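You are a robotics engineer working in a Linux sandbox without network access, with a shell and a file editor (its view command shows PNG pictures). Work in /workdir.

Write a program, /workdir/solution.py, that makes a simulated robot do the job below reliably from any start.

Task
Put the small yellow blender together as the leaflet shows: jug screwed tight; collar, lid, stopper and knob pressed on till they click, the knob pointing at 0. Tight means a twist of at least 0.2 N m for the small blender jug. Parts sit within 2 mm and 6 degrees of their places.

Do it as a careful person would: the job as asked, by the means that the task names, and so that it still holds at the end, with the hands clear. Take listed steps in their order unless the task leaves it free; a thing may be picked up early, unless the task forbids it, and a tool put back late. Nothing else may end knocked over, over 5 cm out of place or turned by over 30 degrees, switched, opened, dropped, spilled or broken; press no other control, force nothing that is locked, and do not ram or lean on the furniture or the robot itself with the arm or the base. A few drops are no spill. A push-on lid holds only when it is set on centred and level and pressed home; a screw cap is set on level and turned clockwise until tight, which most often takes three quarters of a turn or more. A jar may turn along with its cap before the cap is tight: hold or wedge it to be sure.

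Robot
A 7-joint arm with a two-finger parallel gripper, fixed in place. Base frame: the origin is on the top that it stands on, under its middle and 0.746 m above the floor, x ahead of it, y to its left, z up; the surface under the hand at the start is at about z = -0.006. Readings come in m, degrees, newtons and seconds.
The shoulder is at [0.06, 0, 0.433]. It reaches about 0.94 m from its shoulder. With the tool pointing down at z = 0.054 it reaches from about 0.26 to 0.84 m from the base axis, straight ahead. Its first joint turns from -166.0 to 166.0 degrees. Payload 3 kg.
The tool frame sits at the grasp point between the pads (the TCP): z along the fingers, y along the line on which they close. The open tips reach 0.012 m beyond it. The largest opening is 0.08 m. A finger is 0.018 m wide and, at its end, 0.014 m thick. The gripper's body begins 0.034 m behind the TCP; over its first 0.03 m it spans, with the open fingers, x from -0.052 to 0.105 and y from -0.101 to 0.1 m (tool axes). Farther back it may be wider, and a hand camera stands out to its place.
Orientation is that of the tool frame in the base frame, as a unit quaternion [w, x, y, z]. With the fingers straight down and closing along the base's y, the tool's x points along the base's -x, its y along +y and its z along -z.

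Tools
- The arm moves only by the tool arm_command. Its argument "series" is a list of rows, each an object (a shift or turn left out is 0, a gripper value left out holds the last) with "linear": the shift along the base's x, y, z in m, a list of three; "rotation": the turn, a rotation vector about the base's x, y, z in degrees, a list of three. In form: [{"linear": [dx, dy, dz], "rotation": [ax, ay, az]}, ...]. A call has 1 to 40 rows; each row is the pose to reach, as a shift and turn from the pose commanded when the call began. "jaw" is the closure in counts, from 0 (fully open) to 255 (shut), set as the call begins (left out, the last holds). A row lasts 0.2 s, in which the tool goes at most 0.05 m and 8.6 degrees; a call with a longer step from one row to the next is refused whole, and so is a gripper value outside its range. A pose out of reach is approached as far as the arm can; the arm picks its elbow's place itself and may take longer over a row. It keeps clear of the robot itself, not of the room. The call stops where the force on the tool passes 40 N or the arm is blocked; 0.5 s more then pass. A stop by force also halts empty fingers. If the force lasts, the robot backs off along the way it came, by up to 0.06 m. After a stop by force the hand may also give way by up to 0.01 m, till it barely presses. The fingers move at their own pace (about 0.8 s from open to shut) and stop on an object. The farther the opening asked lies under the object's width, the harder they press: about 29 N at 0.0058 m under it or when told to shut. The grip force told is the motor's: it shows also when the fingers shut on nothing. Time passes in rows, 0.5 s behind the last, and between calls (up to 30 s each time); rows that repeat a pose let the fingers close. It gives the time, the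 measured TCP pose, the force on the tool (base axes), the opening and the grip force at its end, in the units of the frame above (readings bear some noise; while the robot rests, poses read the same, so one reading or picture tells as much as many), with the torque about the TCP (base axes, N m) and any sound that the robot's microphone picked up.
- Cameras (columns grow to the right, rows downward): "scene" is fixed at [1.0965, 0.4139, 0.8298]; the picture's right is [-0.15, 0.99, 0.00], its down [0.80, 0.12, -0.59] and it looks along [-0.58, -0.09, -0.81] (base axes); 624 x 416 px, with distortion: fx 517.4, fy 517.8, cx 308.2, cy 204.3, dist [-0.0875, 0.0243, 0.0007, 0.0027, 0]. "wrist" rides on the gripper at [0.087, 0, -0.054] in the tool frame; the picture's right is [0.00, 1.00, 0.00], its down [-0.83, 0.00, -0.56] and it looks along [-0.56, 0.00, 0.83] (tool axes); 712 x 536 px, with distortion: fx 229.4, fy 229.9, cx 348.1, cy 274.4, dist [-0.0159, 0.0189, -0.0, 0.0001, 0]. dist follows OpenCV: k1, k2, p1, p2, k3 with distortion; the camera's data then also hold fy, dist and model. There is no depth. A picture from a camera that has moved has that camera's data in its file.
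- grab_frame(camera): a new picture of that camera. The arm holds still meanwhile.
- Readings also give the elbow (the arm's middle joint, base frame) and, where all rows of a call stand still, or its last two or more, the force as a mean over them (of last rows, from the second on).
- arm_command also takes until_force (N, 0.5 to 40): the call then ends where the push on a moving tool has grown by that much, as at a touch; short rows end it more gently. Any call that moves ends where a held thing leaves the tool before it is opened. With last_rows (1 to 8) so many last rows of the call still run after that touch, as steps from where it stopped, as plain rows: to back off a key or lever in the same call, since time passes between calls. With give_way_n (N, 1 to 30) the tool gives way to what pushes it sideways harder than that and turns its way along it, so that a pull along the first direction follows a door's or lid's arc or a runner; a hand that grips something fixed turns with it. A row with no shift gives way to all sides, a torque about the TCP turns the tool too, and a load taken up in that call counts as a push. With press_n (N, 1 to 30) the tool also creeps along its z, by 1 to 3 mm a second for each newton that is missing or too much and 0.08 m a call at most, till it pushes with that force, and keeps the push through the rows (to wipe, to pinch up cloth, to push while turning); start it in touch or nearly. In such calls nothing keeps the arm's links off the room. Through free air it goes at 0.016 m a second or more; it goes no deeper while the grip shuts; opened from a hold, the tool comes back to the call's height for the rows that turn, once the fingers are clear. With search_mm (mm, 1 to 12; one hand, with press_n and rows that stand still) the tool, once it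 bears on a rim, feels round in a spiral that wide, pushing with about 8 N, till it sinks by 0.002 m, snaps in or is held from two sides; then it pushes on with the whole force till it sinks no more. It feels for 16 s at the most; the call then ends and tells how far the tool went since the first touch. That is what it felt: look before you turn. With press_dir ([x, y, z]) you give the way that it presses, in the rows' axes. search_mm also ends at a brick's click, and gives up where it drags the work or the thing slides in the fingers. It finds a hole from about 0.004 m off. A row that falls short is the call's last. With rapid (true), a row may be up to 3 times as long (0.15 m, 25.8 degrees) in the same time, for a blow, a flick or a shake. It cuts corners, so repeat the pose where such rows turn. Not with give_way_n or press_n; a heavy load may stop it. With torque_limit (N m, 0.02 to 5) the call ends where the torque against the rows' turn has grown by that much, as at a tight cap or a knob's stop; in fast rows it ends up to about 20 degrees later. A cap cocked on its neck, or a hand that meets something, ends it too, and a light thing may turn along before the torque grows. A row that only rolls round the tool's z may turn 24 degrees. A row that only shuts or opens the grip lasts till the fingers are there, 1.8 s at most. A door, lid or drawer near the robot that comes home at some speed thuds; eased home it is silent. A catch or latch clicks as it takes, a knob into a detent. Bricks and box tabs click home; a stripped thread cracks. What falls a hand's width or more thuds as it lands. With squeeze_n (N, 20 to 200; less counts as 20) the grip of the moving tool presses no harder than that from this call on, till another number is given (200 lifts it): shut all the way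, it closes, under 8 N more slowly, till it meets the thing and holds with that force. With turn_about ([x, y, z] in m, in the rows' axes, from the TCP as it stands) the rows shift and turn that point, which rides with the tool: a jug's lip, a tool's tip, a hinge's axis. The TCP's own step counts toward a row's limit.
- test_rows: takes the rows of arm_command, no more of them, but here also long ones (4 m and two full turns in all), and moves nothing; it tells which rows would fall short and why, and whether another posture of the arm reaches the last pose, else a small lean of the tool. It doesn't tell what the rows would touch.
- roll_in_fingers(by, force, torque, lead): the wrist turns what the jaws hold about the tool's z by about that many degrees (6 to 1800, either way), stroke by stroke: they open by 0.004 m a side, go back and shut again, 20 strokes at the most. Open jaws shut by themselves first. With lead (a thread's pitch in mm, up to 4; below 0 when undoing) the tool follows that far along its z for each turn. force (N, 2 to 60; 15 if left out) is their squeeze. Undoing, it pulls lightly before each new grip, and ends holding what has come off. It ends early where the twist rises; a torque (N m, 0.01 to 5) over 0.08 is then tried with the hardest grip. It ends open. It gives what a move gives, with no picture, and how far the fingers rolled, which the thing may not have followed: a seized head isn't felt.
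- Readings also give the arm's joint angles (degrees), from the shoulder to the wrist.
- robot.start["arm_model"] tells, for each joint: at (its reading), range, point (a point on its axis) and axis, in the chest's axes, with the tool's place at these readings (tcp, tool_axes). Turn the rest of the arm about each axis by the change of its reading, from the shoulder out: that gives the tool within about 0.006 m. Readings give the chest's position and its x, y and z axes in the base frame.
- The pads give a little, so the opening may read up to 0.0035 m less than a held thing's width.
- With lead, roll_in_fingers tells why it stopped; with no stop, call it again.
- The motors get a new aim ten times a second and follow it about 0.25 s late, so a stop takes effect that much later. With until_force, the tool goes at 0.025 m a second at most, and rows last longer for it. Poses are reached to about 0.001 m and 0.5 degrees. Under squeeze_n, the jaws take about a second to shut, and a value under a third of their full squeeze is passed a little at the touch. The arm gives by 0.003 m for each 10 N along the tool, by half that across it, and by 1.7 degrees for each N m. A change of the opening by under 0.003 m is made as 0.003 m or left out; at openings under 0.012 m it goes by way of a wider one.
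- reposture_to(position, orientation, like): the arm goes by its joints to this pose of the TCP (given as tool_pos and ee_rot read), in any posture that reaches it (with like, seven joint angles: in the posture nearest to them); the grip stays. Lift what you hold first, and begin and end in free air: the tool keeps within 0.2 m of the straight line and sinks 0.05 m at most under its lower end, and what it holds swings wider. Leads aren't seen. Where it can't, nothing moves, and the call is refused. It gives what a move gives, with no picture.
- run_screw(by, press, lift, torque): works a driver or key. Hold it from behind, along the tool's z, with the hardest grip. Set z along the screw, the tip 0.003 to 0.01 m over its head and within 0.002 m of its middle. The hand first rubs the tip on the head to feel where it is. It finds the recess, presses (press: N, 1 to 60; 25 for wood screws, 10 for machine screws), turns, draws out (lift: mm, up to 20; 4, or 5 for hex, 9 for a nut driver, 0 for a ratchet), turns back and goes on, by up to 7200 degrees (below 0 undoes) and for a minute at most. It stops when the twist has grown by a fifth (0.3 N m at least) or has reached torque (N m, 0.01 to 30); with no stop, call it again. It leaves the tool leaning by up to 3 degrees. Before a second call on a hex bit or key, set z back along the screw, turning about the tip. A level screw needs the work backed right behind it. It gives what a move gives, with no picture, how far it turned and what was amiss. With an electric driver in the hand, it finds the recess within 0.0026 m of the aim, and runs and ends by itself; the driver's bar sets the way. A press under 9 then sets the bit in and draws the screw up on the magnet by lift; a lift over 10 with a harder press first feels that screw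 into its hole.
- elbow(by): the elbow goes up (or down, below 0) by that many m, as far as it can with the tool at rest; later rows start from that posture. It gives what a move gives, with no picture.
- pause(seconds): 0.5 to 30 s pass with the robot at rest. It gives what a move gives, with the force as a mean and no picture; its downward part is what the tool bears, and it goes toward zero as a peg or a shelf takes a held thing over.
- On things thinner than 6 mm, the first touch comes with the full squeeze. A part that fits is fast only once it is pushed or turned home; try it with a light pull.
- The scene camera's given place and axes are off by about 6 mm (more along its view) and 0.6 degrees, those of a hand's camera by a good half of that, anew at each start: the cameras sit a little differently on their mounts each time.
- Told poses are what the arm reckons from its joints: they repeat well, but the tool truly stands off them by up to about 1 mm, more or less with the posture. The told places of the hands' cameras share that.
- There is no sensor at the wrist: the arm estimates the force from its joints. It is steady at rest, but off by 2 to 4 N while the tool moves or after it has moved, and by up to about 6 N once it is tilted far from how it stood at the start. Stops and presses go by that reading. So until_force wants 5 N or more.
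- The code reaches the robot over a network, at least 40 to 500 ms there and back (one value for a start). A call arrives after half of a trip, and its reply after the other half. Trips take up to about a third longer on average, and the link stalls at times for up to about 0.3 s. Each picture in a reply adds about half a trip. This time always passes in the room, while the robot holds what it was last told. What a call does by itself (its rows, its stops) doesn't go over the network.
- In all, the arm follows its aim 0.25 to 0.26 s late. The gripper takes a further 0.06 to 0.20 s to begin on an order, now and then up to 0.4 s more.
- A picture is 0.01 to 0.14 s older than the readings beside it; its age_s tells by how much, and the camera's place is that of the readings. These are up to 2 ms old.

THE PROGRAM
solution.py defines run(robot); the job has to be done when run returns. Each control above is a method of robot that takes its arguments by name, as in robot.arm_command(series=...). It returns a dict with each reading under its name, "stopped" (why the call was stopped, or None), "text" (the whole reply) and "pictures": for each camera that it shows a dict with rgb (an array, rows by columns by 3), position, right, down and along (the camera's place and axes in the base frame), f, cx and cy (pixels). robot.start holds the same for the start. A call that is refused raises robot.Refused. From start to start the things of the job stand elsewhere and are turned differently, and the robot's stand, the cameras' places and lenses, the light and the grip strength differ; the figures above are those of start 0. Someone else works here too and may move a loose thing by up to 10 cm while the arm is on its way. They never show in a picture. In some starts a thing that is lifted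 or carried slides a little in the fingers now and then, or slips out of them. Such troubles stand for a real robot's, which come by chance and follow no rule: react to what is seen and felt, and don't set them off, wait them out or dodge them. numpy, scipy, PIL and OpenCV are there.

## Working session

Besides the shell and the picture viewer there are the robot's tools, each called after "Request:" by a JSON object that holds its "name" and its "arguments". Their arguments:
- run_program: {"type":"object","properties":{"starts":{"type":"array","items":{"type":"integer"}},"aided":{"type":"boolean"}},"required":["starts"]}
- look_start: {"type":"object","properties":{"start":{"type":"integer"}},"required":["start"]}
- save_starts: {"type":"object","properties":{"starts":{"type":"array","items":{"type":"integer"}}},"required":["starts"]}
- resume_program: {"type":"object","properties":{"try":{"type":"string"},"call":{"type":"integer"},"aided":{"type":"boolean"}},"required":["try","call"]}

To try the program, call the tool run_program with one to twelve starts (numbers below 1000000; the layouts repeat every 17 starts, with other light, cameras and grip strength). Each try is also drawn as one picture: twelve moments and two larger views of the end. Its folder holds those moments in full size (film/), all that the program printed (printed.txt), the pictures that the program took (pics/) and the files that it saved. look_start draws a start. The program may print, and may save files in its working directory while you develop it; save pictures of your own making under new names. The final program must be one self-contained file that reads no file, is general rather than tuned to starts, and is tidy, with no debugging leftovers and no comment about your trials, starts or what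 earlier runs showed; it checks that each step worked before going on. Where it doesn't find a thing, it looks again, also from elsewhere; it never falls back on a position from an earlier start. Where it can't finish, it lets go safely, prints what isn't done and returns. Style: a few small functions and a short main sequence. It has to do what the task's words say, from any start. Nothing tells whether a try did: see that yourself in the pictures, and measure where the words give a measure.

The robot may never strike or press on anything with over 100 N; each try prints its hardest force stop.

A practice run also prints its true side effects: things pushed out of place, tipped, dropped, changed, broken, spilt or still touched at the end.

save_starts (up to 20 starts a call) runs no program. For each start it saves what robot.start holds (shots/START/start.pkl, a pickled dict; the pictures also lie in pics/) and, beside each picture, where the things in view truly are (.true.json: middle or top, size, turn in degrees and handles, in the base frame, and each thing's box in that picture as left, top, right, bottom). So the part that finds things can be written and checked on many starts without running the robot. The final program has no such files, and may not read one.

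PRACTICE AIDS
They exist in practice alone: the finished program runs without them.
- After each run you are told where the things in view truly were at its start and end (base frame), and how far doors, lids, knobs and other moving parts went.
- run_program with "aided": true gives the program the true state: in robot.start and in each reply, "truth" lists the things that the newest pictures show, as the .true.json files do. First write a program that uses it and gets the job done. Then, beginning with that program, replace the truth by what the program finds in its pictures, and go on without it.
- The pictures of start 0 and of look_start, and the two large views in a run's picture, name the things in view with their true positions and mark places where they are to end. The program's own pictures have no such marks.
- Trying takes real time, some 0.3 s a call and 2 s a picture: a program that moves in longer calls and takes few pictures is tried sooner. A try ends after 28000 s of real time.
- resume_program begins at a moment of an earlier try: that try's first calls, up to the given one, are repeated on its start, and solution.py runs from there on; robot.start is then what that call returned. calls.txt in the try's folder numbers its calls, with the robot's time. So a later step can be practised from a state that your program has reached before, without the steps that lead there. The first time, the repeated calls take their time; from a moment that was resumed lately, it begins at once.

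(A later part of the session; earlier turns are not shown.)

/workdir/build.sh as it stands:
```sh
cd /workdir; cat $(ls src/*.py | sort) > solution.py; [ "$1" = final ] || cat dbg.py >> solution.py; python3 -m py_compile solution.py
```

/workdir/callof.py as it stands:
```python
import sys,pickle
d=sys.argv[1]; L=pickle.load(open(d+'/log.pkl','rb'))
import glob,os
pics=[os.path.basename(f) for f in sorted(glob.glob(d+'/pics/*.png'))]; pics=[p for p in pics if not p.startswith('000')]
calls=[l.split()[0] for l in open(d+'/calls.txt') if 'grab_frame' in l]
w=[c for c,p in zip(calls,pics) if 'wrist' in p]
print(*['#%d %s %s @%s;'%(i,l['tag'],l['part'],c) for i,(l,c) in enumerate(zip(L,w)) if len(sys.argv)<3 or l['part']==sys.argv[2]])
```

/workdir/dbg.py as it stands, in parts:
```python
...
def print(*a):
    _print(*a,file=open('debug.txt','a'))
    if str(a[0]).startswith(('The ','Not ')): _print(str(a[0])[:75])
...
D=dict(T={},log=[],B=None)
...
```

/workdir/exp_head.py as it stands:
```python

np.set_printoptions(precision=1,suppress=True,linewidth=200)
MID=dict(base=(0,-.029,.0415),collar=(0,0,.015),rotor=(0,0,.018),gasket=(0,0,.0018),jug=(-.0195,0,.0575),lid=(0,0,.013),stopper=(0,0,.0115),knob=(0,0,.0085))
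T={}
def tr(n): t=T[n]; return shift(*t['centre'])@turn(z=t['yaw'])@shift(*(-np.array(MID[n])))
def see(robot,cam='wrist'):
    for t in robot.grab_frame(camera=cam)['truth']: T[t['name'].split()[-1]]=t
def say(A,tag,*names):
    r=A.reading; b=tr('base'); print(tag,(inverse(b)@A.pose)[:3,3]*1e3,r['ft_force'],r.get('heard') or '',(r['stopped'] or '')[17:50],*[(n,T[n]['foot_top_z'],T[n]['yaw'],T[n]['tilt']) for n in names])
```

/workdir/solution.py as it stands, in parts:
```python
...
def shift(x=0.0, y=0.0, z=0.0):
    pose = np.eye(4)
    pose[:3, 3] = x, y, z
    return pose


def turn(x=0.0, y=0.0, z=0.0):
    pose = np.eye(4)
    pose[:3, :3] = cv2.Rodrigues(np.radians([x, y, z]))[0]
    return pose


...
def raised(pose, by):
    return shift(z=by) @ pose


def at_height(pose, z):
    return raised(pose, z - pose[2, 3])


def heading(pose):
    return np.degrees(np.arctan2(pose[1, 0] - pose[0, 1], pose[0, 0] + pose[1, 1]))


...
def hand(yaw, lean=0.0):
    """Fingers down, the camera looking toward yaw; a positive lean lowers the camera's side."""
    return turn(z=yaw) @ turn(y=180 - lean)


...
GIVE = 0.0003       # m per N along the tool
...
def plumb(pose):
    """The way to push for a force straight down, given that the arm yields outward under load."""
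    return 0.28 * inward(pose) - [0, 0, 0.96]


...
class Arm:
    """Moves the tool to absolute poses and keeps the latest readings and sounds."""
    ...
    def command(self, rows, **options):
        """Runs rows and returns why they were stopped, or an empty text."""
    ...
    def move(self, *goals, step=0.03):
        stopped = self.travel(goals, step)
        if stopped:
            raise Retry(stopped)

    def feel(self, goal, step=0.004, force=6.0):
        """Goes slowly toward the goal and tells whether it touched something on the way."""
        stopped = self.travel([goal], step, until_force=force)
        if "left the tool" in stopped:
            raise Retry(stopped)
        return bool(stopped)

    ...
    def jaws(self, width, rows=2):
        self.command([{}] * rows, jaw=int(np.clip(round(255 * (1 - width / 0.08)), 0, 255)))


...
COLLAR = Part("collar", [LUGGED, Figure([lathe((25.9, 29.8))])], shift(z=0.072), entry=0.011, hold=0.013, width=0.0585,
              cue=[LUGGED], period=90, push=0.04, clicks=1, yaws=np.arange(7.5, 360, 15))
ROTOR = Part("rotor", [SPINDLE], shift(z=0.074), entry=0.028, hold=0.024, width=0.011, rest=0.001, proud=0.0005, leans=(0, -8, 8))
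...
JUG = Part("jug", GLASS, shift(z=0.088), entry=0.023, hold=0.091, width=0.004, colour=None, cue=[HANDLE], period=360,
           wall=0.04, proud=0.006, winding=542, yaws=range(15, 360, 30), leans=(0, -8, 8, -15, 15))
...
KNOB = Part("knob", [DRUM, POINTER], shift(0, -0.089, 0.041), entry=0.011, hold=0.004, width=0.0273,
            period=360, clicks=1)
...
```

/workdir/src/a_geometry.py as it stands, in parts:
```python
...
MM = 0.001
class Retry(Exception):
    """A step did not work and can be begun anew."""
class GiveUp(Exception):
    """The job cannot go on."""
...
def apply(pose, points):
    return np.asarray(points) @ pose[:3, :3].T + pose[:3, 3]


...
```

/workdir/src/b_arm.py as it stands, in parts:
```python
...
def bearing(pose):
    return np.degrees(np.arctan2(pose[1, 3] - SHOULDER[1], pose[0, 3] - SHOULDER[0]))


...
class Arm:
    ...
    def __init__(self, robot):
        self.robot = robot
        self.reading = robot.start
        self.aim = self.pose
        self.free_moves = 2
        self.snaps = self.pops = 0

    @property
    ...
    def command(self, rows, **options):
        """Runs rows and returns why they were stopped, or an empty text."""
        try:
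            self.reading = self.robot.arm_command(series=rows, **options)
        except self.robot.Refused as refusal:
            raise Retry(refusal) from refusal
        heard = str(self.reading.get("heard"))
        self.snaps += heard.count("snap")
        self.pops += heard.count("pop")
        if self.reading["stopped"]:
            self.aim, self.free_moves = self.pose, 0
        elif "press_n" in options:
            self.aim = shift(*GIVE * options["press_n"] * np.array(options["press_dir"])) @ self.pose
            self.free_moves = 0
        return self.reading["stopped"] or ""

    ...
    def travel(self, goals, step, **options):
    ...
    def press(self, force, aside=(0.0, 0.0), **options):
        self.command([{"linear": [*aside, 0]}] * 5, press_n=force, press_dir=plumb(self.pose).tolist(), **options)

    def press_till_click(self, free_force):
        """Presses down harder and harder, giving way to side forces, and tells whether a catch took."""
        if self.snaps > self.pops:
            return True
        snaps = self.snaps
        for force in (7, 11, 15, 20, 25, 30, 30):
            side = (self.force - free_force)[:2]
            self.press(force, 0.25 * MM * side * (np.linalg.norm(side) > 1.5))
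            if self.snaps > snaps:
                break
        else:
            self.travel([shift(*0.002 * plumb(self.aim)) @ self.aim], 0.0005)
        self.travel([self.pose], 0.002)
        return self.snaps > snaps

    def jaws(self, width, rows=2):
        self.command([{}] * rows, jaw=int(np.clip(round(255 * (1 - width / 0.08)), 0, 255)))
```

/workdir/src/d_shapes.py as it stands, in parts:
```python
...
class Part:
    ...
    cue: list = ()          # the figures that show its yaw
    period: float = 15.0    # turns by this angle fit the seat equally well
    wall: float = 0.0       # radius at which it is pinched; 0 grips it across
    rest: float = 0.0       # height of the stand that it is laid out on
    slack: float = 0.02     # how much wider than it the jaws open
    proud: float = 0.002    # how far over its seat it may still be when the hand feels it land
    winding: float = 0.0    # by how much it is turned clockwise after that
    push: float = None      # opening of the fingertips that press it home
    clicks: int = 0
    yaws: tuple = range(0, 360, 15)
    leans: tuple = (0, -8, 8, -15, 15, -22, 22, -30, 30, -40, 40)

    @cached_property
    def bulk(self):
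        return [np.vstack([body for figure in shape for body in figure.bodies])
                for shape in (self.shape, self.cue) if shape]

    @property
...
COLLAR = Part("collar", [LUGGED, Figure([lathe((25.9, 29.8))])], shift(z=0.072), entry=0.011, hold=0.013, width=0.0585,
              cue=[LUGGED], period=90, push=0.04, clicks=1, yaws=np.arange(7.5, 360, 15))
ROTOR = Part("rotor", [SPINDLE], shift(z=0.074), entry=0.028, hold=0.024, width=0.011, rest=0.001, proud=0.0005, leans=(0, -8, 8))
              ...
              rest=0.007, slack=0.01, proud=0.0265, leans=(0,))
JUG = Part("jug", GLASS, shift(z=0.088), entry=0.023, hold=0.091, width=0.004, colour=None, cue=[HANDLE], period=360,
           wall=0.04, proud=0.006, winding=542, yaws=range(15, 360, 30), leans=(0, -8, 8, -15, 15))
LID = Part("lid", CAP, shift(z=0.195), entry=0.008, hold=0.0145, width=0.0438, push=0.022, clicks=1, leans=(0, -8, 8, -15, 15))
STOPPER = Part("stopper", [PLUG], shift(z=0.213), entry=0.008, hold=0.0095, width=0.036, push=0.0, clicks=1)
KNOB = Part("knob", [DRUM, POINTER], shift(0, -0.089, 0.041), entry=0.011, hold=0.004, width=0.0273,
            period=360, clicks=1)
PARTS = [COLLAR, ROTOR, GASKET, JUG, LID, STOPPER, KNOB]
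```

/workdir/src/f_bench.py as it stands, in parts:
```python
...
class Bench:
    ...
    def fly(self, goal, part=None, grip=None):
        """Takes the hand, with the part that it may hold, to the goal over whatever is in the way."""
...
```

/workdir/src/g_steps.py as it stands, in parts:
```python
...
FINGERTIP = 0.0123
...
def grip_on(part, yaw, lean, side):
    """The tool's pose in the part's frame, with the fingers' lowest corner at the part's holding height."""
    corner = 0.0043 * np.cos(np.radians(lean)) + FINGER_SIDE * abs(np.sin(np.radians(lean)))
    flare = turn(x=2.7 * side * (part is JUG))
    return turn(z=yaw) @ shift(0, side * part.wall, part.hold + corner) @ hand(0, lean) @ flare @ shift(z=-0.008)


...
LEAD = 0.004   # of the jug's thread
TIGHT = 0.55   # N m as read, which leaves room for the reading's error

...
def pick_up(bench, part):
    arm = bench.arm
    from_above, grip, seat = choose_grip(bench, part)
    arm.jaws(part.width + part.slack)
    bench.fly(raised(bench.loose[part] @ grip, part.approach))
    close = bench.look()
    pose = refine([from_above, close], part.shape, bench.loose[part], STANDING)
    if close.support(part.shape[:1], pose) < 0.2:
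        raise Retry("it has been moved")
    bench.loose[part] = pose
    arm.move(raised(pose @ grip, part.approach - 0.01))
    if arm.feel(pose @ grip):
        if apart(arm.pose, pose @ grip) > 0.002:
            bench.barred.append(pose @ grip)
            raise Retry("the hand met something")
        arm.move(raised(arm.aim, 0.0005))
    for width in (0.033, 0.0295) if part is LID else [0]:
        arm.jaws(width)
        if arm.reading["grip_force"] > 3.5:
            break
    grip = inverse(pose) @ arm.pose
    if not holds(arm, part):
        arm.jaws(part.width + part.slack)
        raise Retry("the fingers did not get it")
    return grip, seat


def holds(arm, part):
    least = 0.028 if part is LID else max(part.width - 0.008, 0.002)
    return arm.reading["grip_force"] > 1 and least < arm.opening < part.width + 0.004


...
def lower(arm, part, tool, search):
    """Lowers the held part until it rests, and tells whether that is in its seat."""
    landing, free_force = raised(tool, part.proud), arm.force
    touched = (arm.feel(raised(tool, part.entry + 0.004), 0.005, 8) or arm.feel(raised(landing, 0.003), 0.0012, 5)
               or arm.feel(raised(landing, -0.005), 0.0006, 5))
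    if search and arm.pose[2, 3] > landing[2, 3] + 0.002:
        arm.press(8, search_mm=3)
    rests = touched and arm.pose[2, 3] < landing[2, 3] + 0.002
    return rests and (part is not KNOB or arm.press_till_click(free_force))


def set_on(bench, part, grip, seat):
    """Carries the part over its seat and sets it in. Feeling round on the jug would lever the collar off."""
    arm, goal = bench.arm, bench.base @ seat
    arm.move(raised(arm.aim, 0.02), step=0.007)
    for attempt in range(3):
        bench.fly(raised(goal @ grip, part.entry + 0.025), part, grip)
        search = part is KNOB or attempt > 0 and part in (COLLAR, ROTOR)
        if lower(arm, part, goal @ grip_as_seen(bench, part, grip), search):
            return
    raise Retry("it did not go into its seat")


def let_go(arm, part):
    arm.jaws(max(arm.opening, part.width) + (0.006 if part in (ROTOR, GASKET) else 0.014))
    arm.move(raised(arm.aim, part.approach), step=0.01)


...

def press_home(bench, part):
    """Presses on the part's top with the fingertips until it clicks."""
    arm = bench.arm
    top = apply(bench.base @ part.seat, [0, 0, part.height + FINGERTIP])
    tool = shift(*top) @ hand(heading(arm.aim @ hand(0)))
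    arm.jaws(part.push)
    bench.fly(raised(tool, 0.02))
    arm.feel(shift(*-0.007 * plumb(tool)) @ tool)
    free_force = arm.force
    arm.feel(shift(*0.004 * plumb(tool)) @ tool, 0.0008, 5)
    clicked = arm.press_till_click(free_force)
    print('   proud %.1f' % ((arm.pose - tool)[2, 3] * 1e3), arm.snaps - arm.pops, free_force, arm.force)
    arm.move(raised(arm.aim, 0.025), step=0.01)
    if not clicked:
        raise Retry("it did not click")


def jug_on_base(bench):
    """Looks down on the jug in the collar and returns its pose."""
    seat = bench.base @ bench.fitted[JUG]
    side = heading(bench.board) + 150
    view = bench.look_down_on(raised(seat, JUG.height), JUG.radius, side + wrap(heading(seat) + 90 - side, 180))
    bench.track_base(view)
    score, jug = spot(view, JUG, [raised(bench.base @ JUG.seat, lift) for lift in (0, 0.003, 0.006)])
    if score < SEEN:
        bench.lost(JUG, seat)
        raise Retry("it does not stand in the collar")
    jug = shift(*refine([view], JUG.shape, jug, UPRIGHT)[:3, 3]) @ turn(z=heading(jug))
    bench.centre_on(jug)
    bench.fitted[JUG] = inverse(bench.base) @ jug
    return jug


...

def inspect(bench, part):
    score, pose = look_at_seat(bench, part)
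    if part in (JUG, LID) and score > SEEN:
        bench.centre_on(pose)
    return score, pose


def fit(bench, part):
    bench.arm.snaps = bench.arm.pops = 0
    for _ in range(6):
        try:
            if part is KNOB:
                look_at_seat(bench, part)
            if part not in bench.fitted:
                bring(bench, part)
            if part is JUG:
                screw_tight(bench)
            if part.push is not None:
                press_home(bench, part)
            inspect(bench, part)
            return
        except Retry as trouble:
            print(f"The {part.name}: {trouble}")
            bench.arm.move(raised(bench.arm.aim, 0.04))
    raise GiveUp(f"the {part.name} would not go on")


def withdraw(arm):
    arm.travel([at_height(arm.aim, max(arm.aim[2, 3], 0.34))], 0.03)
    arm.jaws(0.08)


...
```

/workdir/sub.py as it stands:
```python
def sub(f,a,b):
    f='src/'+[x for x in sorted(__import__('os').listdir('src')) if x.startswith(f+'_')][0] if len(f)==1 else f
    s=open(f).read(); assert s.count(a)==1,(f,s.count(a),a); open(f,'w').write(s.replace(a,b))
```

Request:
{"name": "resume_program", "arguments": {"try": "041_start41", "call": 173, "aided": true}}

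```text
start 41: the program ran to its end; ended at 426 s after 16 calls; force stops 0; side effects: none; picture: runs/042_start41/film.png
truly, at the start (base frame, m): yellow motor base middle [0.44, -0.34, 0.047], turned -31.0 degrees; steel rotor middle [0.184, -0.283, 0.025], turned -31.0 degrees; rubber gasket middle [0.288, -0.205, 0.015], turned -31.0 degrees; screw collar middle [0.27, -0.334, 0.021], turned -19.0 degrees; small blender jug middle [0.601, -0.404, 0.063], turned -11.0 degrees; small jug lid middle [0.72, -0.496, 0.019], turned -31.0 degrees; white stopper middle [0.607, -0.55, 0.017], turned -31.0 degrees; speed knob middle [0.521, -0.499, 0.014], turned 19.0 degrees; small blender leaflet middle [0.557, -0.075, 0.128], turned -43.0 degrees; blue drying board middle [0.43, -0.358, 0.005], turned -31.0 degrees
truly, at the end (base frame, m): yellow motor base middle [0.44, -0.34, 0.047], turned -31.0 degrees; steel rotor middle [0.455, -0.315, 0.099], turned -33.0 degrees; rubber gasket middle [0.455, -0.314, 0.093], turned -40.0 degrees; screw collar middle [0.455, -0.315, 0.094], turned -33.0 degrees; small blender jug middle [0.438, -0.304, 0.152], turned -33.0 degrees; small jug lid middle [0.455, -0.315, 0.215], turned -31.0 degrees; white stopper middle [0.607, -0.55, 0.017], turned -31.0 degrees; speed knob middle [0.521, -0.499, 0.014], turned 19.0 degrees; blue drying board middle [0.43, -0.358, 0.005], turned -31.0 degrees; small blender leaflet middle [0.557, -0.075, 0.128], turned -43.0 degrees
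0.0432 [  0.5  -0.3 223.2] [-0.9, 1.8, 0.8]   ('collar', [0.078, 0.108], -33.0, 0) ('jug', [0.094, 0.209], -33.0, 0) ('lid', [0.201, 0.227], -31.0, 0)
pull [  0.5  -0.3 223.2] [-0.9, 2.0, 0.9]  
pull [  0.4  -0.3 223.2] [-1.1, 1.3, -2.3]  
pull [  0.6  -0.1 224.6] [-1.2, 1.0, -2.0]  
pull [  0.5  -0.3 224.7] [-1.1, 0.8, -2.4]  
 [  0.5  -0.3 224.7] [-1.1, 0.8, -2.4]   ('collar', [0.079, 0.109], -33.0, 0) ('jug', [0.095, 0.21], -33.0, 0) ('lid', [0.202, 0.228], -31.0, 0)
down [  0.8  -0.3 224.5] [-1.4, 1.6, 2.9]  
open [ -0.2  -0.7 223.2] [-1.1, 1.1, 0.2]   ('collar', [0.079, 0.109], -33.0, 0) ('jug', [0.095, 0.21], -33.0, 0) ('lid', [0.202, 0.228], -31.0, 0)
```

```bash
cd /workdir && cat > exp.py <<'E'
def run(robot):
    A=Arm(robot); A.free_moves=0; see(robot); see(robot,'scene')
    lid=tr('lid'); t=shift(*lid[:3,3])@shift(z=.0275)@hand(heading(A.aim@hand(0)))
    A.jaws(.06); A.move(raised(t,.04)); A.feel(t); A.jaws(0.028); say(A,A.opening); A.jaws(.06); say(A,'open')
    for f,a in ((8,0),(8,3),(8,-3),(25,0),(25,3)):
        if A.snaps: break
        A.jaws(.028); A.move(shift(*f*GIVE*plumb(t))@t,step=.001); say(A,'down'); 
        if a: A.move(A.aim@turn(z=-a)); say(A,'turn')
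        A.jaws(.06); say(A,'open'); A.move(t)
    see(robot); see(robot,'scene'); say(A,'open','collar')
E
bash build.sh final; cat exp_head.py exp.py >> solution.py
```

```text
(no output)
```

Request:
{"name": "resume_program", "arguments": {"try": "041_start41", "call": 173, "aided": true}}

```text
start 41: the program ran to its end; ended at 457 s after 32 calls; force stops 0; side effects: none; picture: runs/043_start41/film.png
truly, at the start (base frame, m): yellow motor base middle [0.44, -0.34, 0.047], turned -31.0 degrees; steel rotor middle [0.184, -0.283, 0.025], turned -31.0 degrees; rubber gasket middle [0.288, -0.205, 0.015], turned -31.0 degrees; screw collar middle [0.27, -0.334, 0.021], turned -19.0 degrees; small blender jug middle [0.601, -0.404, 0.063], turned -11.0 degrees; small jug lid middle [0.72, -0.496, 0.019], turned -31.0 degrees; white stopper middle [0.607, -0.55, 0.017], turned -31.0 degrees; speed knob middle [0.521, -0.499, 0.014], turned 19.0 degrees; small blender leaflet middle [0.557, -0.075, 0.128], turned -43.0 degrees; blue drying board middle [0.43, -0.358, 0.005], turned -31.0 degrees
truly, at the end (base frame, m): yellow motor base middle [0.44, -0.34, 0.047], turned -31.0 degrees; steel rotor middle [0.455, -0.315, 0.098], turned -31.0 degrees; rubber gasket middle [0.455, -0.315, 0.092], turned -38.0 degrees; screw collar middle [0.455, -0.315, 0.093], turned -30.0 degrees; small blender jug middle [0.437, -0.305, 0.151], turned -30.0 degrees; small jug lid middle [0.455, -0.315, 0.214], turned -28.0 degrees; white stopper middle [0.607, -0.55, 0.017], turned -31.0 degrees; speed knob middle [0.521, -0.499, 0.014], turned 19.0 degrees; blue drying board middle [0.43, -0.358, 0.005], turned -31.0 degrees; small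 blender leaflet middle [0.557, -0.075, 0.128], turned -43.0 degrees
0.0432 [  0.2   0.  222.9] [-1.4, 0.7, 0.7]  
open [  0.3   0.1 222.9] [-1.6, 0.8, 0.8]  
down [  0.2  -0.1 222.9] [-0.7, 1.3, 5.7]  
open [  0.3   0.1 222.8] [-1.5, 0.9, 0.7]  
down [  0.2  -0.1 222.8] [-0.6, 1.5, 5.8]  
turn [  0.1  -0.7 222.9] [-2.9, 2.1, 6.2]  
open [  0.   -0.9 222.9] [-1.0, 0.8, 0.7]  
down [ -0.1  -0.3 222.9] [-0.6, -0.4, 4.9]  
turn [  0.5  -0.2 222.8] [-1.0, -0.7, 5.7]  
open [  0.5  -0.2 222.8] [-0.7, -0.4, 0.2]  
down [  0.2  -0.2 222.7] [-0.2, 0.2, 17.0]  
open [  0.2  -0.2 222.5] [-1.1, 0.7, -0.8]  
down [  0.2  -0.3 223.4] [-0.7, 0.5, 16.9]  
turn [  0.1  -0.5 223.3] [-0.8, 0.0, 17.1]  
open [  0.2  -0.3 223.2] [-1.5, 0.4, -0.1]  
open [  0.3  -0.4 223.4] [-0.8, 0.5, -0.6]   ('collar', [0.078, 0.108], -30.0, 0)
```

```bash
cd /workdir && cat > exp.py <<'E'
def run(robot):
    A=Arm(robot); A.free_moves=0; see(robot); see(robot,'scene')
    t=tr('jug')@shift(-.062,0,.106)@hand(0)
    A.jaws(.03); A.move(at_height(t,A.aim[2,3]),raised(t,.04)); A.feel(t); A.jaws(0); say(A,A.opening); A.jaws(.03); say(A,'open')
    for f in (4,8):
        if A.snaps: break
        A.jaws(0); A.move(shift(*f*GIVE*plumb(t))@t,step=.001); say(A,'down'); 
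        A.jaws(.03); say(A,'open'); A.move(t)
    see(robot); see(robot,'scene'); say(A,'open','collar')
E
bash build.sh final; cat exp_head.py exp.py >> solution.py
```

```text
(no output)
```

Request:
{"name": "resume_program", "arguments": {"try": "041_start41", "call": 173, "aided": true}}

```text
start 41: the program ran to its end; ended at 431 s after 17 calls; force stops 0; side effects: none; picture: runs/044_start41/film.png
truly, at the start (base frame, m): yellow motor base middle [0.44, -0.34, 0.047], turned -31.0 degrees; steel rotor middle [0.184, -0.283, 0.025], turned -31.0 degrees; rubber gasket middle [0.288, -0.205, 0.015], turned -31.0 degrees; screw collar middle [0.27, -0.334, 0.021], turned -19.0 degrees; small blender jug middle [0.601, -0.404, 0.063], turned -11.0 degrees; small jug lid middle [0.72, -0.496, 0.019], turned -31.0 degrees; white stopper middle [0.607, -0.55, 0.017], turned -31.0 degrees; speed knob middle [0.521, -0.499, 0.014], turned 19.0 degrees; small blender leaflet middle [0.557, -0.075, 0.128], turned -43.0 degrees; blue drying board middle [0.43, -0.358, 0.005], turned -31.0 degrees
truly, at the end (base frame, m): yellow motor base middle [0.44, -0.34, 0.047], turned -31.0 degrees; steel rotor middle [0.455, -0.315, 0.098], turned -33.0 degrees; rubber gasket middle [0.455, -0.314, 0.092], turned -40.0 degrees; screw collar middle [0.455, -0.315, 0.093], turned -33.0 degrees; small blender jug middle [0.438, -0.304, 0.151], turned -33.0 degrees; small jug lid middle [0.455, -0.315, 0.214], turned -31.0 degrees; white stopper middle [0.607, -0.55, 0.017], turned -31.0 degrees; speed knob middle [0.521, -0.499, 0.014], turned 19.0 degrees; blue drying board middle [0.43, -0.358, 0.005], turned -31.0 degrees; small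 blender leaflet middle [0.557, -0.075, 0.128], turned -43.0 degrees
0.0116 [-62.9   2.7 193.9] [-1.3, -0.2, 0.8]  
open [-63.    2.8 193.8] [-1.1, 0.1, 0.8]  
down [-63.    2.6 193.7] [-2.3, 0.6, 4.1]  
open [-62.9   2.4 192.7] [-1.0, 0.1, 1.2]  
down [-63.    2.3 193.4] [-2.6, 1.9, 7.4]  
open [-63.    2.3 193.4] [-0.8, 0.2, 0.6]  
open [-63.    2.3 193.4] [-0.8, 0.1, 0.5]   ('collar', [0.078, 0.108], -33.0, 0)
```

```bash
cd /workdir && grep -m1 -A1 snap runs/041_start41/debug.txt; tail -1 runs/035_start11/calls.txt; cat > exp.py <<'E'
def run(robot):
    A=Arm(robot); A.free_moves=0; see(robot); see(robot,'scene')
    t=A.aim
    for f in (15,30):
        if A.snaps: break
        A.jaws(.058,5); say(A,'out'); A.move(shift(*f*GIVE*plumb(t))@t,step=.001); say(A,'down'); 
        A.jaws(.036); see(robot); see(robot,'scene'); say(A,'open','collar'); A.move(t)
    if not A.snaps:
        A.jaws(.058,5); A.move(raised(t,.007),step=.001); see(robot,'scene'); say(A,'up','collar'); A.move(t,shift(*25*GIVE*plumb(t))@t,step=.001); say(A,'down')
        A.jaws(.036); see(robot); see(robot,'scene'); say(A,'open','collar'); A.move(t)
E
bash build.sh final; cat exp_head.py exp.py >> solution.py
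```

```text
    heard snap t 100.0 rows 5 ['press_n']
  press 15  h 114.8 [-1.7 -0.2 16.9] 
134 266.6 s arm_command
```

Request:
{"name": "resume_program", "arguments": {"try": "035_start11", "call": 134, "aided": true}}

```text
start 11: the program ran to its end; ended at 289 s after 14 calls; force stops 0; side effects: none; picture: runs/045_start11/film.png
truly, at the start (base frame, m): yellow motor base middle [0.532, 0.242, 0.043], turned 29.0 degrees; steel rotor middle [0.354, 0.048, 0.021], turned 29.0 degrees; rubber gasket middle [0.339, 0.177, 0.01], turned 29.0 degrees; screw collar middle [0.441, 0.097, 0.017], turned 41.0 degrees; small blender jug middle [0.668, 0.349, 0.059], turned 49.0 degrees; small jug lid middle [0.807, 0.406, 0.015], turned 29.0 degrees; white stopper middle [0.797, 0.281, 0.013], turned 29.0 degrees; speed knob middle [0.71, 0.232, 0.01], turned 79.0 degrees; blue drying board middle [0.543, 0.223, 0.001], turned 29.0 degrees
truly, at the end (base frame, m): yellow motor base middle [0.532, 0.241, 0.043], turned 27.0 degrees; steel rotor middle [0.518, 0.267, 0.094], turned 26.0 degrees; rubber gasket middle [0.518, 0.266, 0.088], turned 32.0 degrees; screw collar middle [0.518, 0.267, 0.089], turned 26.0 degrees; small blender jug middle [0.5, 0.257, 0.147], turned 29.0 degrees; small jug lid middle [0.807, 0.406, 0.015], turned 29.0 degrees; white stopper middle [0.797, 0.281, 0.013], turned 29.0 degrees; speed knob middle [0.71, 0.231, 0.01], turned 79.0 degrees; blue drying board middle [0.543, 0.223, 0.001], turned 29.0 degrees; small blender leaflet middle [0.382, 0.466, 0.124], turned 32.0 degrees
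out [ -0.8   0.1 203.6] [0.2, -2.2, -1.1]  
down [ -1.3  -0.1 203.2] [0.9, -2.2, 6.5]  
open [ -2.5   0.4 199.1] [0.6, -2.7, -0.3]   ('collar', [0.075, 0.105], 26.0, 0)
out [ -1.3   0.3 203.2] [0.1, -3.0, -0.7]  
down [ -1.2   0.2 202.1] [1.4, -0.5, 14.1]  
open [ -3.3   0.2 195.2] [1.2, -2.4, -0.5] snap  ('collar', [0.074, 0.104], 26.0, 0)
```

```bash
cd /workdir && tail -1 runs/042_start41/calls.txt; cat > exp.py <<'E'
def run(robot):
    A=Arm(robot); A.free_moves=0; see(robot); see(robot,'scene'); t=A.aim
    A.jaws(.028); A.move(shift(*.012*plumb(t))@t,step=.002); say(A,'down'); A.move(shift(*.003*plumb(t))@t,step=.002); A.jaws(.06); see(robot,'scene'); say(A,'open','collar')
    A.move(raised(t,.05))
    t=tr('jug')@shift(-.060,0,.106)@hand(0)
    A.jaws(.03); A.move(at_height(t,A.aim[2,3]),raised(t,.04)); A.feel(t); A.jaws(0); A.move(shift(*.002*plumb(t))@t,step=.002); say(A,A.opening); A.jaws(.03); say(A,'open'); A.move(t)
    if not A.snaps:
        A.jaws(0); A.move(raised(t,.005),step=.001); see(robot,'scene'); say(A,'up','collar'); A.move(t,shift(*.010*plumb(t))@t,step=.002); see(robot,'scene'); say(A,'down','collar'); A.move(shift(*.003*plumb(t))@t,step=.002)
        A.jaws(.03); say(A,'open'); A.move(t)
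    see(robot); see(robot,'scene'); say(A,'open','collar')
E
bash build.sh final; cat exp_head.py exp.py >> solution.py
```

```text
189 425.2 s grab_frame
```

Request:
{"name": "resume_program", "arguments": {"try": "042_start41", "call": 189, "aided": true}}

```text
start 41: the program ran to its end; ended at 465 s after 25 calls; force stops 0; side effects: none; picture: runs/046_start41/film.png
truly, at the start (base frame, m): yellow motor base middle [0.44, -0.34, 0.047], turned -31.0 degrees; steel rotor middle [0.184, -0.283, 0.025], turned -31.0 degrees; rubber gasket middle [0.288, -0.205, 0.015], turned -31.0 degrees; screw collar middle [0.27, -0.334, 0.021], turned -19.0 degrees; small blender jug middle [0.601, -0.404, 0.063], turned -11.0 degrees; small jug lid middle [0.72, -0.496, 0.019], turned -31.0 degrees; white stopper middle [0.607, -0.55, 0.017], turned -31.0 degrees; speed knob middle [0.521, -0.499, 0.014], turned 19.0 degrees; small blender leaflet middle [0.557, -0.075, 0.128], turned -43.0 degrees; blue drying board middle [0.43, -0.358, 0.005], turned -31.0 degrees
truly, at the end (base frame, m): yellow motor base middle [0.44, -0.34, 0.047], turned -31.0 degrees; steel rotor middle [0.455, -0.315, 0.099], turned -33.0 degrees; rubber gasket middle [0.455, -0.315, 0.093], turned -40.0 degrees; screw collar middle [0.456, -0.315, 0.094], turned -32.0 degrees; small blender jug middle [0.438, -0.304, 0.152], turned -32.0 degrees; small jug lid middle [0.456, -0.315, 0.215], turned -31.0 degrees; white stopper middle [0.607, -0.55, 0.017], turned -31.0 degrees; speed knob middle [0.521, -0.499, 0.014], turned 19.0 degrees; blue drying board middle [0.43, -0.358, 0.005], turned -31.0 degrees; small blender leaflet middle [0.557, -0.075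, 0.128], turned -43.0 degrees
down [ -0.2  -0.1 221.9] [0.0, 2.4, 26.1]  
open [ -0.2  -0.1 222.8] [-1.1, 0.9, -0.3]   ('collar', [0.079, 0.109], -33.0, 0)
0.0116 [-62.    2.5 191.2] [-2.7, 1.5, 4.2]  
open [-62.2   2.5 190.3] [-1.7, 1.1, 1.4]  
up [-61.2   2.4 197. ] [-0.8, 0.1, -2.8]   ('collar', [0.083, 0.113], -33.0, 0)
down [-64.5   2.2 190.1] [-8.1, 5.2, 23.5]   ('collar', [0.078, 0.11], -33.0, 2)
open [-63.1   2.4 191.5] [-1.6, 1.1, 0.0]  
open [-61.3   2.  191.2] [-1.1, 0.7, -0.4]   ('collar', [0.079, 0.109], -32.0, 0)
```

```bash
cd /workdir && cat > exp.py <<'E'
def run(robot):
    A=Arm(robot); A.free_moves=0; see(robot); see(robot,'scene'); t=raised(A.aim,.005); A.move(t)
    for d in (.008,.012):
        if A.snaps: break
        A.jaws(.028); A.move(shift(*d*plumb(t))@t,step=.002); say(A,'down'); A.jaws(.06); see(robot,'scene'); say(A,'open','collar'); A.move(t); say(A,'back')
    if not A.snaps:
        A.move(raised(t,.02)); A.jaws(.022); t=raised(t,.0065); A.move(t,shift(*.011*plumb(t))@t,step=.002); say(A,'tips')
        A.command([{'linear':[0,0,.14]}]*3,rapid=True); see(robot,'scene'); say(A,'flick','collar')
E
bash build.sh final; cat exp_head.py exp.py >> solution.py
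```

```text
(no output)
```

Request:
{"name": "resume_program", "arguments": {"try": "042_start41", "call": 189, "aided": true}}

```text
start 41: the program ran to its end; ended at 436 s after 8 calls; force stops 0; side effects: none; picture: runs/047_start41/film.png
truly, at the start (base frame, m): yellow motor base middle [0.44, -0.34, 0.047], turned -31.0 degrees; steel rotor middle [0.184, -0.283, 0.025], turned -31.0 degrees; rubber gasket middle [0.288, -0.205, 0.015], turned -31.0 degrees; screw collar middle [0.27, -0.334, 0.021], turned -19.0 degrees; small blender jug middle [0.601, -0.404, 0.063], turned -11.0 degrees; small jug lid middle [0.72, -0.496, 0.019], turned -31.0 degrees; white stopper middle [0.607, -0.55, 0.017], turned -31.0 degrees; speed knob middle [0.521, -0.499, 0.014], turned 19.0 degrees; small blender leaflet middle [0.557, -0.075, 0.128], turned -43.0 degrees; blue drying board middle [0.43, -0.358, 0.005], turned -31.0 degrees
truly, at the end (base frame, m): yellow motor base middle [0.44, -0.34, 0.047], turned -31.0 degrees; steel rotor middle [0.455, -0.315, 0.098], turned -33.0 degrees; rubber gasket middle [0.455, -0.315, 0.092], turned -40.0 degrees; screw collar middle [0.455, -0.315, 0.093], turned -33.0 degrees; small blender jug middle [0.438, -0.304, 0.151], turned -33.0 degrees; small jug lid middle [0.455, -0.315, 0.214], turned -31.0 degrees; white stopper middle [0.607, -0.55, 0.017], turned -31.0 degrees; speed knob middle [0.521, -0.499, 0.014], turned 19.0 degrees; blue drying board middle [0.43, -0.358, 0.005], turned -31.0 degrees; small blender leaflet middle [0.557, -0.075, 0.128], turned -43.0 degrees
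down [ -0.1  -0.1 226.8] [-1.8, 0.2, 15.6] snap 
open [ -0.1  -0.1 226.8] [-1.9, 0.6, -0.6]   ('collar', [0.078, 0.108], -33.0, 0)
back [ -0.1  -0.1 227.6] [-1.9, 0.0, -0.7]
```

```bash
cd /workdir && cat > ed.py <<'E'
from sub import sub
sub('b','''        self.snaps = self.pops = 0
''','''        self.catches = 0
        self.clicked = False
''')
sub('b','''        self.snaps += heard.count("snap")
        self.pops += heard.count("pop")
''','''        self.catches += heard.count("snap") - heard.count("pop")
        self.clicked |= "snap" in heard
''')
s=open('src/b_arm.py').read(); a=s.index('    def press_till_click'); b=s.index('    def jaws')
open('src/b_arm.py','w').write(s[:a]+'''    def press_till_click(self, free_force):
        """Presses down harder and harder, giving way to side forces, and tells whether a catch took."""
        for force in (7, 11, 15, 20, 25, 30, 30):
            if not self.clicked:
                side = (self.force - free_force)[:2]
                self.press(force, 0.25 * MM * side * (np.linalg.norm(side) > 1.5))
        if not self.clicked:
            self.travel([shift(*0.002 * plumb(self.aim)) @ self.aim], 0.0005)
        self.travel([self.pose], 0.002)
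        return self.clicked

'''+s[b:])
sub('g','''    clicked = arm.press_till_click(free_force)
    print('   proud %.1f' % ((arm.pose - tool)[2, 3] * 1e3), arm.snaps - arm.pops, free_force, arm.force)
''','''    arm.press_till_click(free_force)
''')
sub('g','    if not clicked:','    if not arm.clicked:')
sub('g','    bench.arm.snaps = bench.arm.pops = 0\n','    bench.arm.clicked = False\n')
sub('g','if part.push is not None:','if part.push is not None and not bench.arm.clicked:')
sub('g','TIGHT = 0.55   #','TIGHT = 0.6    #')
sub('g','''        bench.fly(raised(goal @ grip, part.entry + 0.025), part, grip)
''','''        bench.fly(raised(goal @ grip, part.entry + 0.025), part, grip)
''')
sub('g','''            return
    raise Retry("it did not go into its seat")''','''            return
        if part in (LID, STOPPER):
            goal = goal @ turn(z=10)
    raise Retry("it did not go into its seat")''')
sub('d','width=0.0438, push=0.022, clicks=1,','width=0.0438, proud=0.0015, push=0.022,')
sub('d','push=0.04, clicks=1,','push=0.04,'); sub('d','push=0.0, clicks=1','push=0.0'); sub('d','period=360, clicks=1','period=360'); sub('d','    clicks: int = 0\n','')
sub('g','''def withdraw''','''def close_catches(bench):
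    """Work on the jug may pop the collar open. A catch takes again once it is lifted a little and pressed home."""
    arm = bench.arm
    for attempt in range(6):
        if arm.catches >= 3:
            return
        tool = shift(*apply(bench.base @ STOPPER.seat, [0, 0, STOPPER.hold + FINGERTIP])) @ hand(bearing(bench.base) + 30 * attempt)
        arm.jaws(STOPPER.width + STOPPER.slack)
        bench.fly(raised(tool, STOPPER.approach))
        arm.feel(raised(tool, 0.001))
        arm.jaws(0)
        arm.travel([raised(tool, 0.007), raised(tool, 0.005)], 0.001)
        arm.clicked = False
        arm.press_till_click(arm.force)
        let_go(arm, STOPPER)
        inspect(bench, STOPPER)
    if arm.catches < 3:
        raise GiveUp("one of the catches stays open")


def withdraw''')
E
python3 ed.py; cat mkresume.py; python3 callof.py runs/041_start41 stopper
```

```text
import sys,pickle
l=pickle.load(open(sys.argv[1]+'/log.pkl','rb'))[int(sys.argv[2])]
f=lambda a:'np.array(%r)'%a.round(7).tolist()
d=lambda x:'{'+','.join('%s:%s'%(k.upper(),f(v)) for k,v in x.items())+'}'
open('solution.py','a').write(f'''
def _fb(b):
    b.mount={f(l['mount'])}; b.base={f(l['base'])}; b.board={f(l['board'])}; b.loose={d(l['loose'])}; b.fitted={d(l['fitted'])}
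    PARTS[:]=[p for p in PARTS if p not in b.fitted]
    def once(parts): del b.survey
    b.survey=once
Bench.find_base=_fb
''')
#33 locate stopper @175; #34 pick_up stopper @178; #35 grip_as_seen stopper @184; #36 look_at_seat stopper @200;
```

```bash
cd /workdir && python3 - <<'E'
from sub import sub
sub('g','''            inspect(bench, part)
            return
''','''            inspect(bench, part)
            if part is STOPPER:
                close_catches(bench)
            return
''')
sub('mkresume.py','    PARTS[:]','    b.arm.catches=D["s"]={sys.argv[3]}; D["p"]=0; b.arm.free_moves=0\n    PARTS[:]')
E
bash build.sh; python3 mkresume.py runs/041_start41 33 1
```

```text
(no output)
```

Request:
{"name": "resume_program", "arguments": {"try": "041_start41", "call": 175, "aided": true}}

```text
start 41: the program ran to its end; ended at 668 s after 123 calls; force stops 0; side effects: none; picture: runs/048_start41/film.png
truly, at the start (base frame, m): yellow motor base middle [0.44, -0.34, 0.047], turned -31.0 degrees; steel rotor middle [0.184, -0.283, 0.025], turned -31.0 degrees; rubber gasket middle [0.288, -0.205, 0.015], turned -31.0 degrees; screw collar middle [0.27, -0.334, 0.021], turned -19.0 degrees; small blender jug middle [0.601, -0.404, 0.063], turned -11.0 degrees; small jug lid middle [0.72, -0.496, 0.019], turned -31.0 degrees; white stopper middle [0.607, -0.55, 0.017], turned -31.0 degrees; speed knob middle [0.521, -0.499, 0.014], turned 19.0 degrees; small blender leaflet middle [0.557, -0.075, 0.128], turned -43.0 degrees; blue drying board middle [0.43, -0.358, 0.005], turned -31.0 degrees
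truly, at the end (base frame, m): yellow motor base middle [0.44, -0.34, 0.047], turned -31.0 degrees; steel rotor middle [0.455, -0.315, 0.098], turned -33.0 degrees; rubber gasket middle [0.455, -0.315, 0.092], turned -40.0 degrees; screw collar middle [0.455, -0.315, 0.093], turned -33.0 degrees; small blender jug middle [0.438, -0.304, 0.151], turned -33.0 degrees; small jug lid middle [0.455, -0.315, 0.214], turned -31.0 degrees; white stopper middle [0.455, -0.315, 0.23], turned -31.0 degrees; speed knob middle [0.409, -0.391, 0.055], turned -31.0 degrees; blue drying board middle [0.43, -0.358, 0.005], turned -31.0 degrees; small blender leaflet middle [0.557, -0.075, 0.128], turned -43.0 degrees
catches 4 pops 0
```

```bash
cd /workdir && cat > sq <<'E'
#!/bin/bash
sed -E 's/ +/ /g; s/\[ /[/g; s/ \]/]/g' | cut -c1-${1:-140}
E
chmod +x sq; cat runs/048*/debug.txt | ./sq
```

```text
[424 #1] STOPPER yaw 0 lean 7 open 0.0356 F 31 dz 0.6
 in hand [0.05 0.06 0.45] [0. 0. -0.06] 0.0356 0.98 0.98 TRUE [0.1 0.5 0.1] 0
 touch h 236.7 short 3.5 [0.39 -0.34]
 touch h 249.3 short 4.7 [1.5 -0.66]
 press 7 h 249.2 [1.9 -0.3 5.5] 
 press 11 h 249.0 [-0.3 0.7 13.6] 
 heard snap t 459.3 rows 5 ['press_n']
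 press 15 h 248.0 [1.3 0.6 15.7] 
 inspect 1.00 [-0.79 4.06 0.31] base [0.38 -3.59 -0.6] TRUE [-0. 0.2 0. 0.] 0
 press 7 h 235.3 [1.2 1.1 6.3] 
 press 11 h 235.1 [0.7 0.8 13.1] 
 press 15 h 235.1 [-0.3 0.7 15.7] 
 press 20 h 235.1 [-0.8 1. 20.7] 
 press 25 h 235.0 [-0.4 2. 25.7] 
 press 30 h 234.2 [1.3 4.8 30.8] 
 press 30 h 233.9 [1.2 2.8 30.8] 
 inspect 1.00 [-0.81 -0.43 -0.34] base [0.01 0.57 -0.38] TRUE [-0. 0.2 0. 1.] 0
 press 7 h 237.1 [1.3 1.1 7.1] 
 press 11 h 236.9 [0.7 0.4 11.7] 
 press 15 h 236.1 [3.3 1.7 15.7] 
 press 20 h 236.0 [2.5 -0.6 18.5] 
 press 25 h 236.0 [-1.1 1.2 24.4] 
 press 30 h 235.9 [0.5 0.4 31.4] 
 press 30 h 235.8 [0.6 0.5 31.4] 
 inspect 1.00 [-0.88 3.9 -2.76] base [-0.13 -3.31 -0.56] TRUE [-0. 0.2 0. 1.] 0
 press 7 h 236.6 [-1.3 -0.6 7.3] 
 press 11 h 236.4 [-1.3 -0.6 11.9] 
 press 15 h 235.8 [-2.3 2.2 16.4] 
 press 20 h 235.7 [-1.8 2.8 21.3] 
 press 25 h 235.6 [0.2 1.7 25.6] 
 press 30 h 234.5 [0.2 -1. 29.9] 
 press 30 h 234.2 [-0. -0.9 30.8] 
 inspect 1.00 [-0.46 -0.14 0.24] base [-0.07 0.33 -0.4] TRUE [-0. 0.2 0. -1.] 0
 press 7 h 237.1 [-2.2 -0.8 6.9] 
 press 11 h 237.0 [-1.8 -1.2 11.3] 
 heard snap t 597.9 rows 5 ['press_n']
 press 15 h 236.2 [-1.4 -1.4 15.6] 
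 inspect 1.00 [-0.69 3.91 0.58] base [0.28 -3.68 -0.6] TRUE [-0. 0.2 0. 0.] 0
[628 #10] KNOB yaw 140 lean 21 open 0.0272 F 31 dz -0.1
 in hand [-0.07 -0.29 -0.57] [0. 0. -0.23] 0.0272 0.67 0.89 TRUE [-0.4 0.3 0.] 0
 touch h 67.5 short 3.6 [0.28 -0.08]
 press 8 {'search_mm': 3} h 60.1 [-0.7 0.4 2.9] it sank and bears again, or is held from t
 press 7 h 60.0 [-1.4 -0.4 7.] 
 press 11 h 59.9 [-1.4 0.3 11.7] 
 press 15 h 59.8 [-1.6 -0.1 16.2] 
 heard snap t 652.4 rows 5 ['press_n']
 press 20 h 58.9 [-0.9 -0.7 20.7] 
 inspect 0.78 [0.05 -0.31 1.31] base [-0.11 -0.31 -0.53] TRUE [-0.3 0.3 0. 0.] 0
```

```bash
cd /workdir && cat > ed.py <<'E'
from sub import sub
s=open('src/g_steps.py').read(); a=s.index('def close_catches'); b=s.index('def withdraw')
s=s[:a]+s[b:]
a=s.index('def press_home'); b=s.index('def jug_on_base')
s=s[:a]+'''def press_on_top(bench, part):
    """Presses on the part with the fingertips until it clicks."""
    arm = bench.arm
    top = apply(bench.base @ part.seat, [0, 0, part.height + FINGERTIP])
    tool = shift(*top) @ hand(heading(arm.aim @ hand(0)))
    arm.jaws(part.push)
    bench.fly(raised(tool, 0.02))
    arm.feel(shift(*-0.007 * plumb(tool)) @ tool)
    free_force = arm.force
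    arm.feel(shift(*0.004 * plumb(tool)) @ tool, 0.0008, 5)
    arm.press_till_click(free_force)
    arm.move(raised(arm.aim, 0.025), step=0.01)


def lift_and_press(bench, part, yaw):
    """Lifts the part a little, so that an open catch at or under it is freed, and presses it home anew."""
    arm = bench.arm
    tool = bench.base @ part.seat @ shift(z=0.001) @ grip_on(part, yaw, 0, 0)
    arm.jaws(part.width + part.slack)
    bench.fly(raised(tool, part.approach))
    arm.feel(tool)
    take_hold(arm, part)
    arm.travel([raised(tool, 0.006), raised(tool, 0.004)], 0.001)
    arm.clicked = False
    arm.press_till_click(arm.force)
    let_go(arm, part)


def press_home(bench, part):
    """Presses until the part's catch and all those under it, which may pop open meanwhile, have been heard to take."""
    arm, due = bench.arm, sum(other.push is not None for other in bench.fitted)
    if not arm.clicked:
        press_on_top(bench, part)
    for yaw in (0, 60, -30, 30, 90, -60, 0, 45):
        if arm.catches < due:
            inspect(bench, part)
            lift_and_press(bench, part, yaw)
    if arm.catches < due:
        raise GiveUp(f"a catch at or under the {part.name} does not click")


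'''+s[b:]
open('src/g_steps.py','w').write(s)
sub('g','''            if part is STOPPER:
                close_catches(bench)
''','')
sub('g','if part.push is not None and not bench.arm.clicked:','if part.push is not None:')
sub('g','if part in (JUG, LID) and score','if part in (JUG, LID, STOPPER) and score')
sub('g','''    for width in (0.033, 0.0295) if part is LID else [0]:
        arm.jaws(width)
        if arm.reading["grip_force"] > 3.5:
            break
''','''    take_hold(arm, part)
''')
sub('g','''def holds''','''def take_hold(arm, part):
    """Shuts the jaws; on the soft lid only as far as it takes."""
    for width in (0.033, 0.0295) if part is LID else [0]:
        arm.jaws(width)
        if arm.reading["grip_force"] > 3.5:
            return


def holds''')
E
python3 ed.py; python3 callof.py runs/041_start15 | cut -c1-400
cat > exp.py <<'E'
def run(robot):
    A=Arm(robot); A.free_moves=0; see(robot); see(robot,'scene'); B=tr('base'); y=heading(B)-90
    for part,lean,z in ((COLLAR,-75,.062),(ROTOR,-85,.062),(STOPPER,-70,.047),(KNOB,-70,.047)):
      try:
        p=shift(*tr(part.name)[:3,3])@turn(z=y); t=p@grip_on(part,0,15,0)
        A.jaws(part.width+.02); A.move(at_height(A.aim,.2),at_height(t,.2),raised(t,.04)); A.feel(t); A.jaws(0); A.move(at_height(t,.1))
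        t2=shift(*t[:2,3],B[2,3]+z)@shift(*.04*B[:3,1])@hand(y,lean); A.move(at_height(t2,.1)); A.feel(t2,.01); say(A,part.name); A.jaws(.08); A.move(at_height(t2,.2),at_height(t,.2)); see(robot); see(robot,'scene'); print(T[part.name])
      except Retry as e: print(e)
E
bash build.sh final; cat exp_head.py exp.py >> solution.py
```

```text
#0 measure_base None @4; #1 measure_base None @7; #2 measure_base None @9; #3 measure_base None @11; #4 measure_base None @14; #5 measure_base None @16; #6 survey knob @18; #7 survey knob @20; #8 survey knob @22; #9 survey knob @24; #10 survey knob @27; #11 locate collar @29; #12 pick_up collar @32; #13 grip_as_seen collar @38; #14 look_at_seat collar @55; #15 locate rotor @57; #16 pick_up rotor @
```

Request:
{"name": "resume_program", "arguments": {"try": "041_start15", "call": 18, "aided": true}}

```text
start 15: the program ran to its end; ended at 111 s after 37 calls; force stops 1, the hardest at 40 N; side effects: mini jug is still touched; picture: runs/049_start15/film.png
truly, at the start (base frame, m): yellow motor base middle [0.48, 0.294, 0.042], turned 41.0 degrees; steel rotor middle [0.344, 0.069, 0.019], turned 41.0 degrees; rubber gasket middle [0.304, 0.193, 0.009], turned 41.0 degrees; screw collar middle [0.42, 0.135, 0.015], turned 53.0 degrees; small blender jug middle [0.591, 0.427, 0.058], turned 61.0 degrees; small jug lid middle [0.716, 0.511, 0.013], turned 41.0 degrees; white stopper middle [0.732, 0.386, 0.012], turned 41.0 degrees; speed knob middle [0.656, 0.32, 0.009], turned 91.0 degrees; blue drying board middle [0.494, 0.279, 0.0], turned 41.0 degrees; small blender leaflet middle [0.249, 0.485, 0.123], turned 39.0 degrees
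truly, at the end (base frame, m): yellow motor base middle [0.48, 0.294, 0.042], turned 41.0 degrees; steel rotor middle [0.311, 0.108, 0.015], turned 41.0 degrees; rubber gasket middle [0.304, 0.193, 0.009], turned 41.0 degrees; screw collar middle [0.368, 0.162, 0.03], turned 42.0 degrees; small blender jug middle [0.591, 0.427, 0.058], turned 59.0 degrees; small jug lid middle [0.716, 0.511, 0.013], turned 41.0 degrees; white stopper middle [0.678, 0.435, 0.012], turned 41.0 degrees; speed knob middle [0.657, 0.32, 0.009], turned 91.0 degrees; blue drying board middle [0.494, 0.279, 0.0], turned 41.0 degrees; small blender leaflet middle [0.249, 0.485, 0.123], turned 39.0 degrees
collar [-149.4  -67.4   61.9] [-0.1, 0.6, -0.2]  
{'name': 'screw collar', 'centre': [0.368, 0.162, 0.03], 'size': [0.073, 0.073, 0.03], 'yaw': 42.0, 'tilt': 90, 'foot_top_z': [-0.022, 0.082]}
rotor [-250.   -67.4   62.3] [0.5, 1.7, 0.3]  
{'name': 'steel rotor', 'centre': [0.311, 0.108, 0.015], 'size': [0.049, 0.049, 0.036], 'yaw': 41.0, 'tilt': 127, 'foot_top_z': [-0.015, 0.046]}
stopper [167.5 -71.3  49.9] [1.2, 1.2, 1.6]  : the force on the tool changed b
{'name': 'white stopper', 'centre': [0.678, 0.435, 0.012], 'size': [0.037, 0.037, 0.023], 'yaw': 41.0, 'tilt': 0, 'foot_top_z': [0.0, 0.023]}
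stopped in row 11: the force on the tool passed its limit at 40 N (the readings are from after the stop); the commanded pose is now the measured one
```

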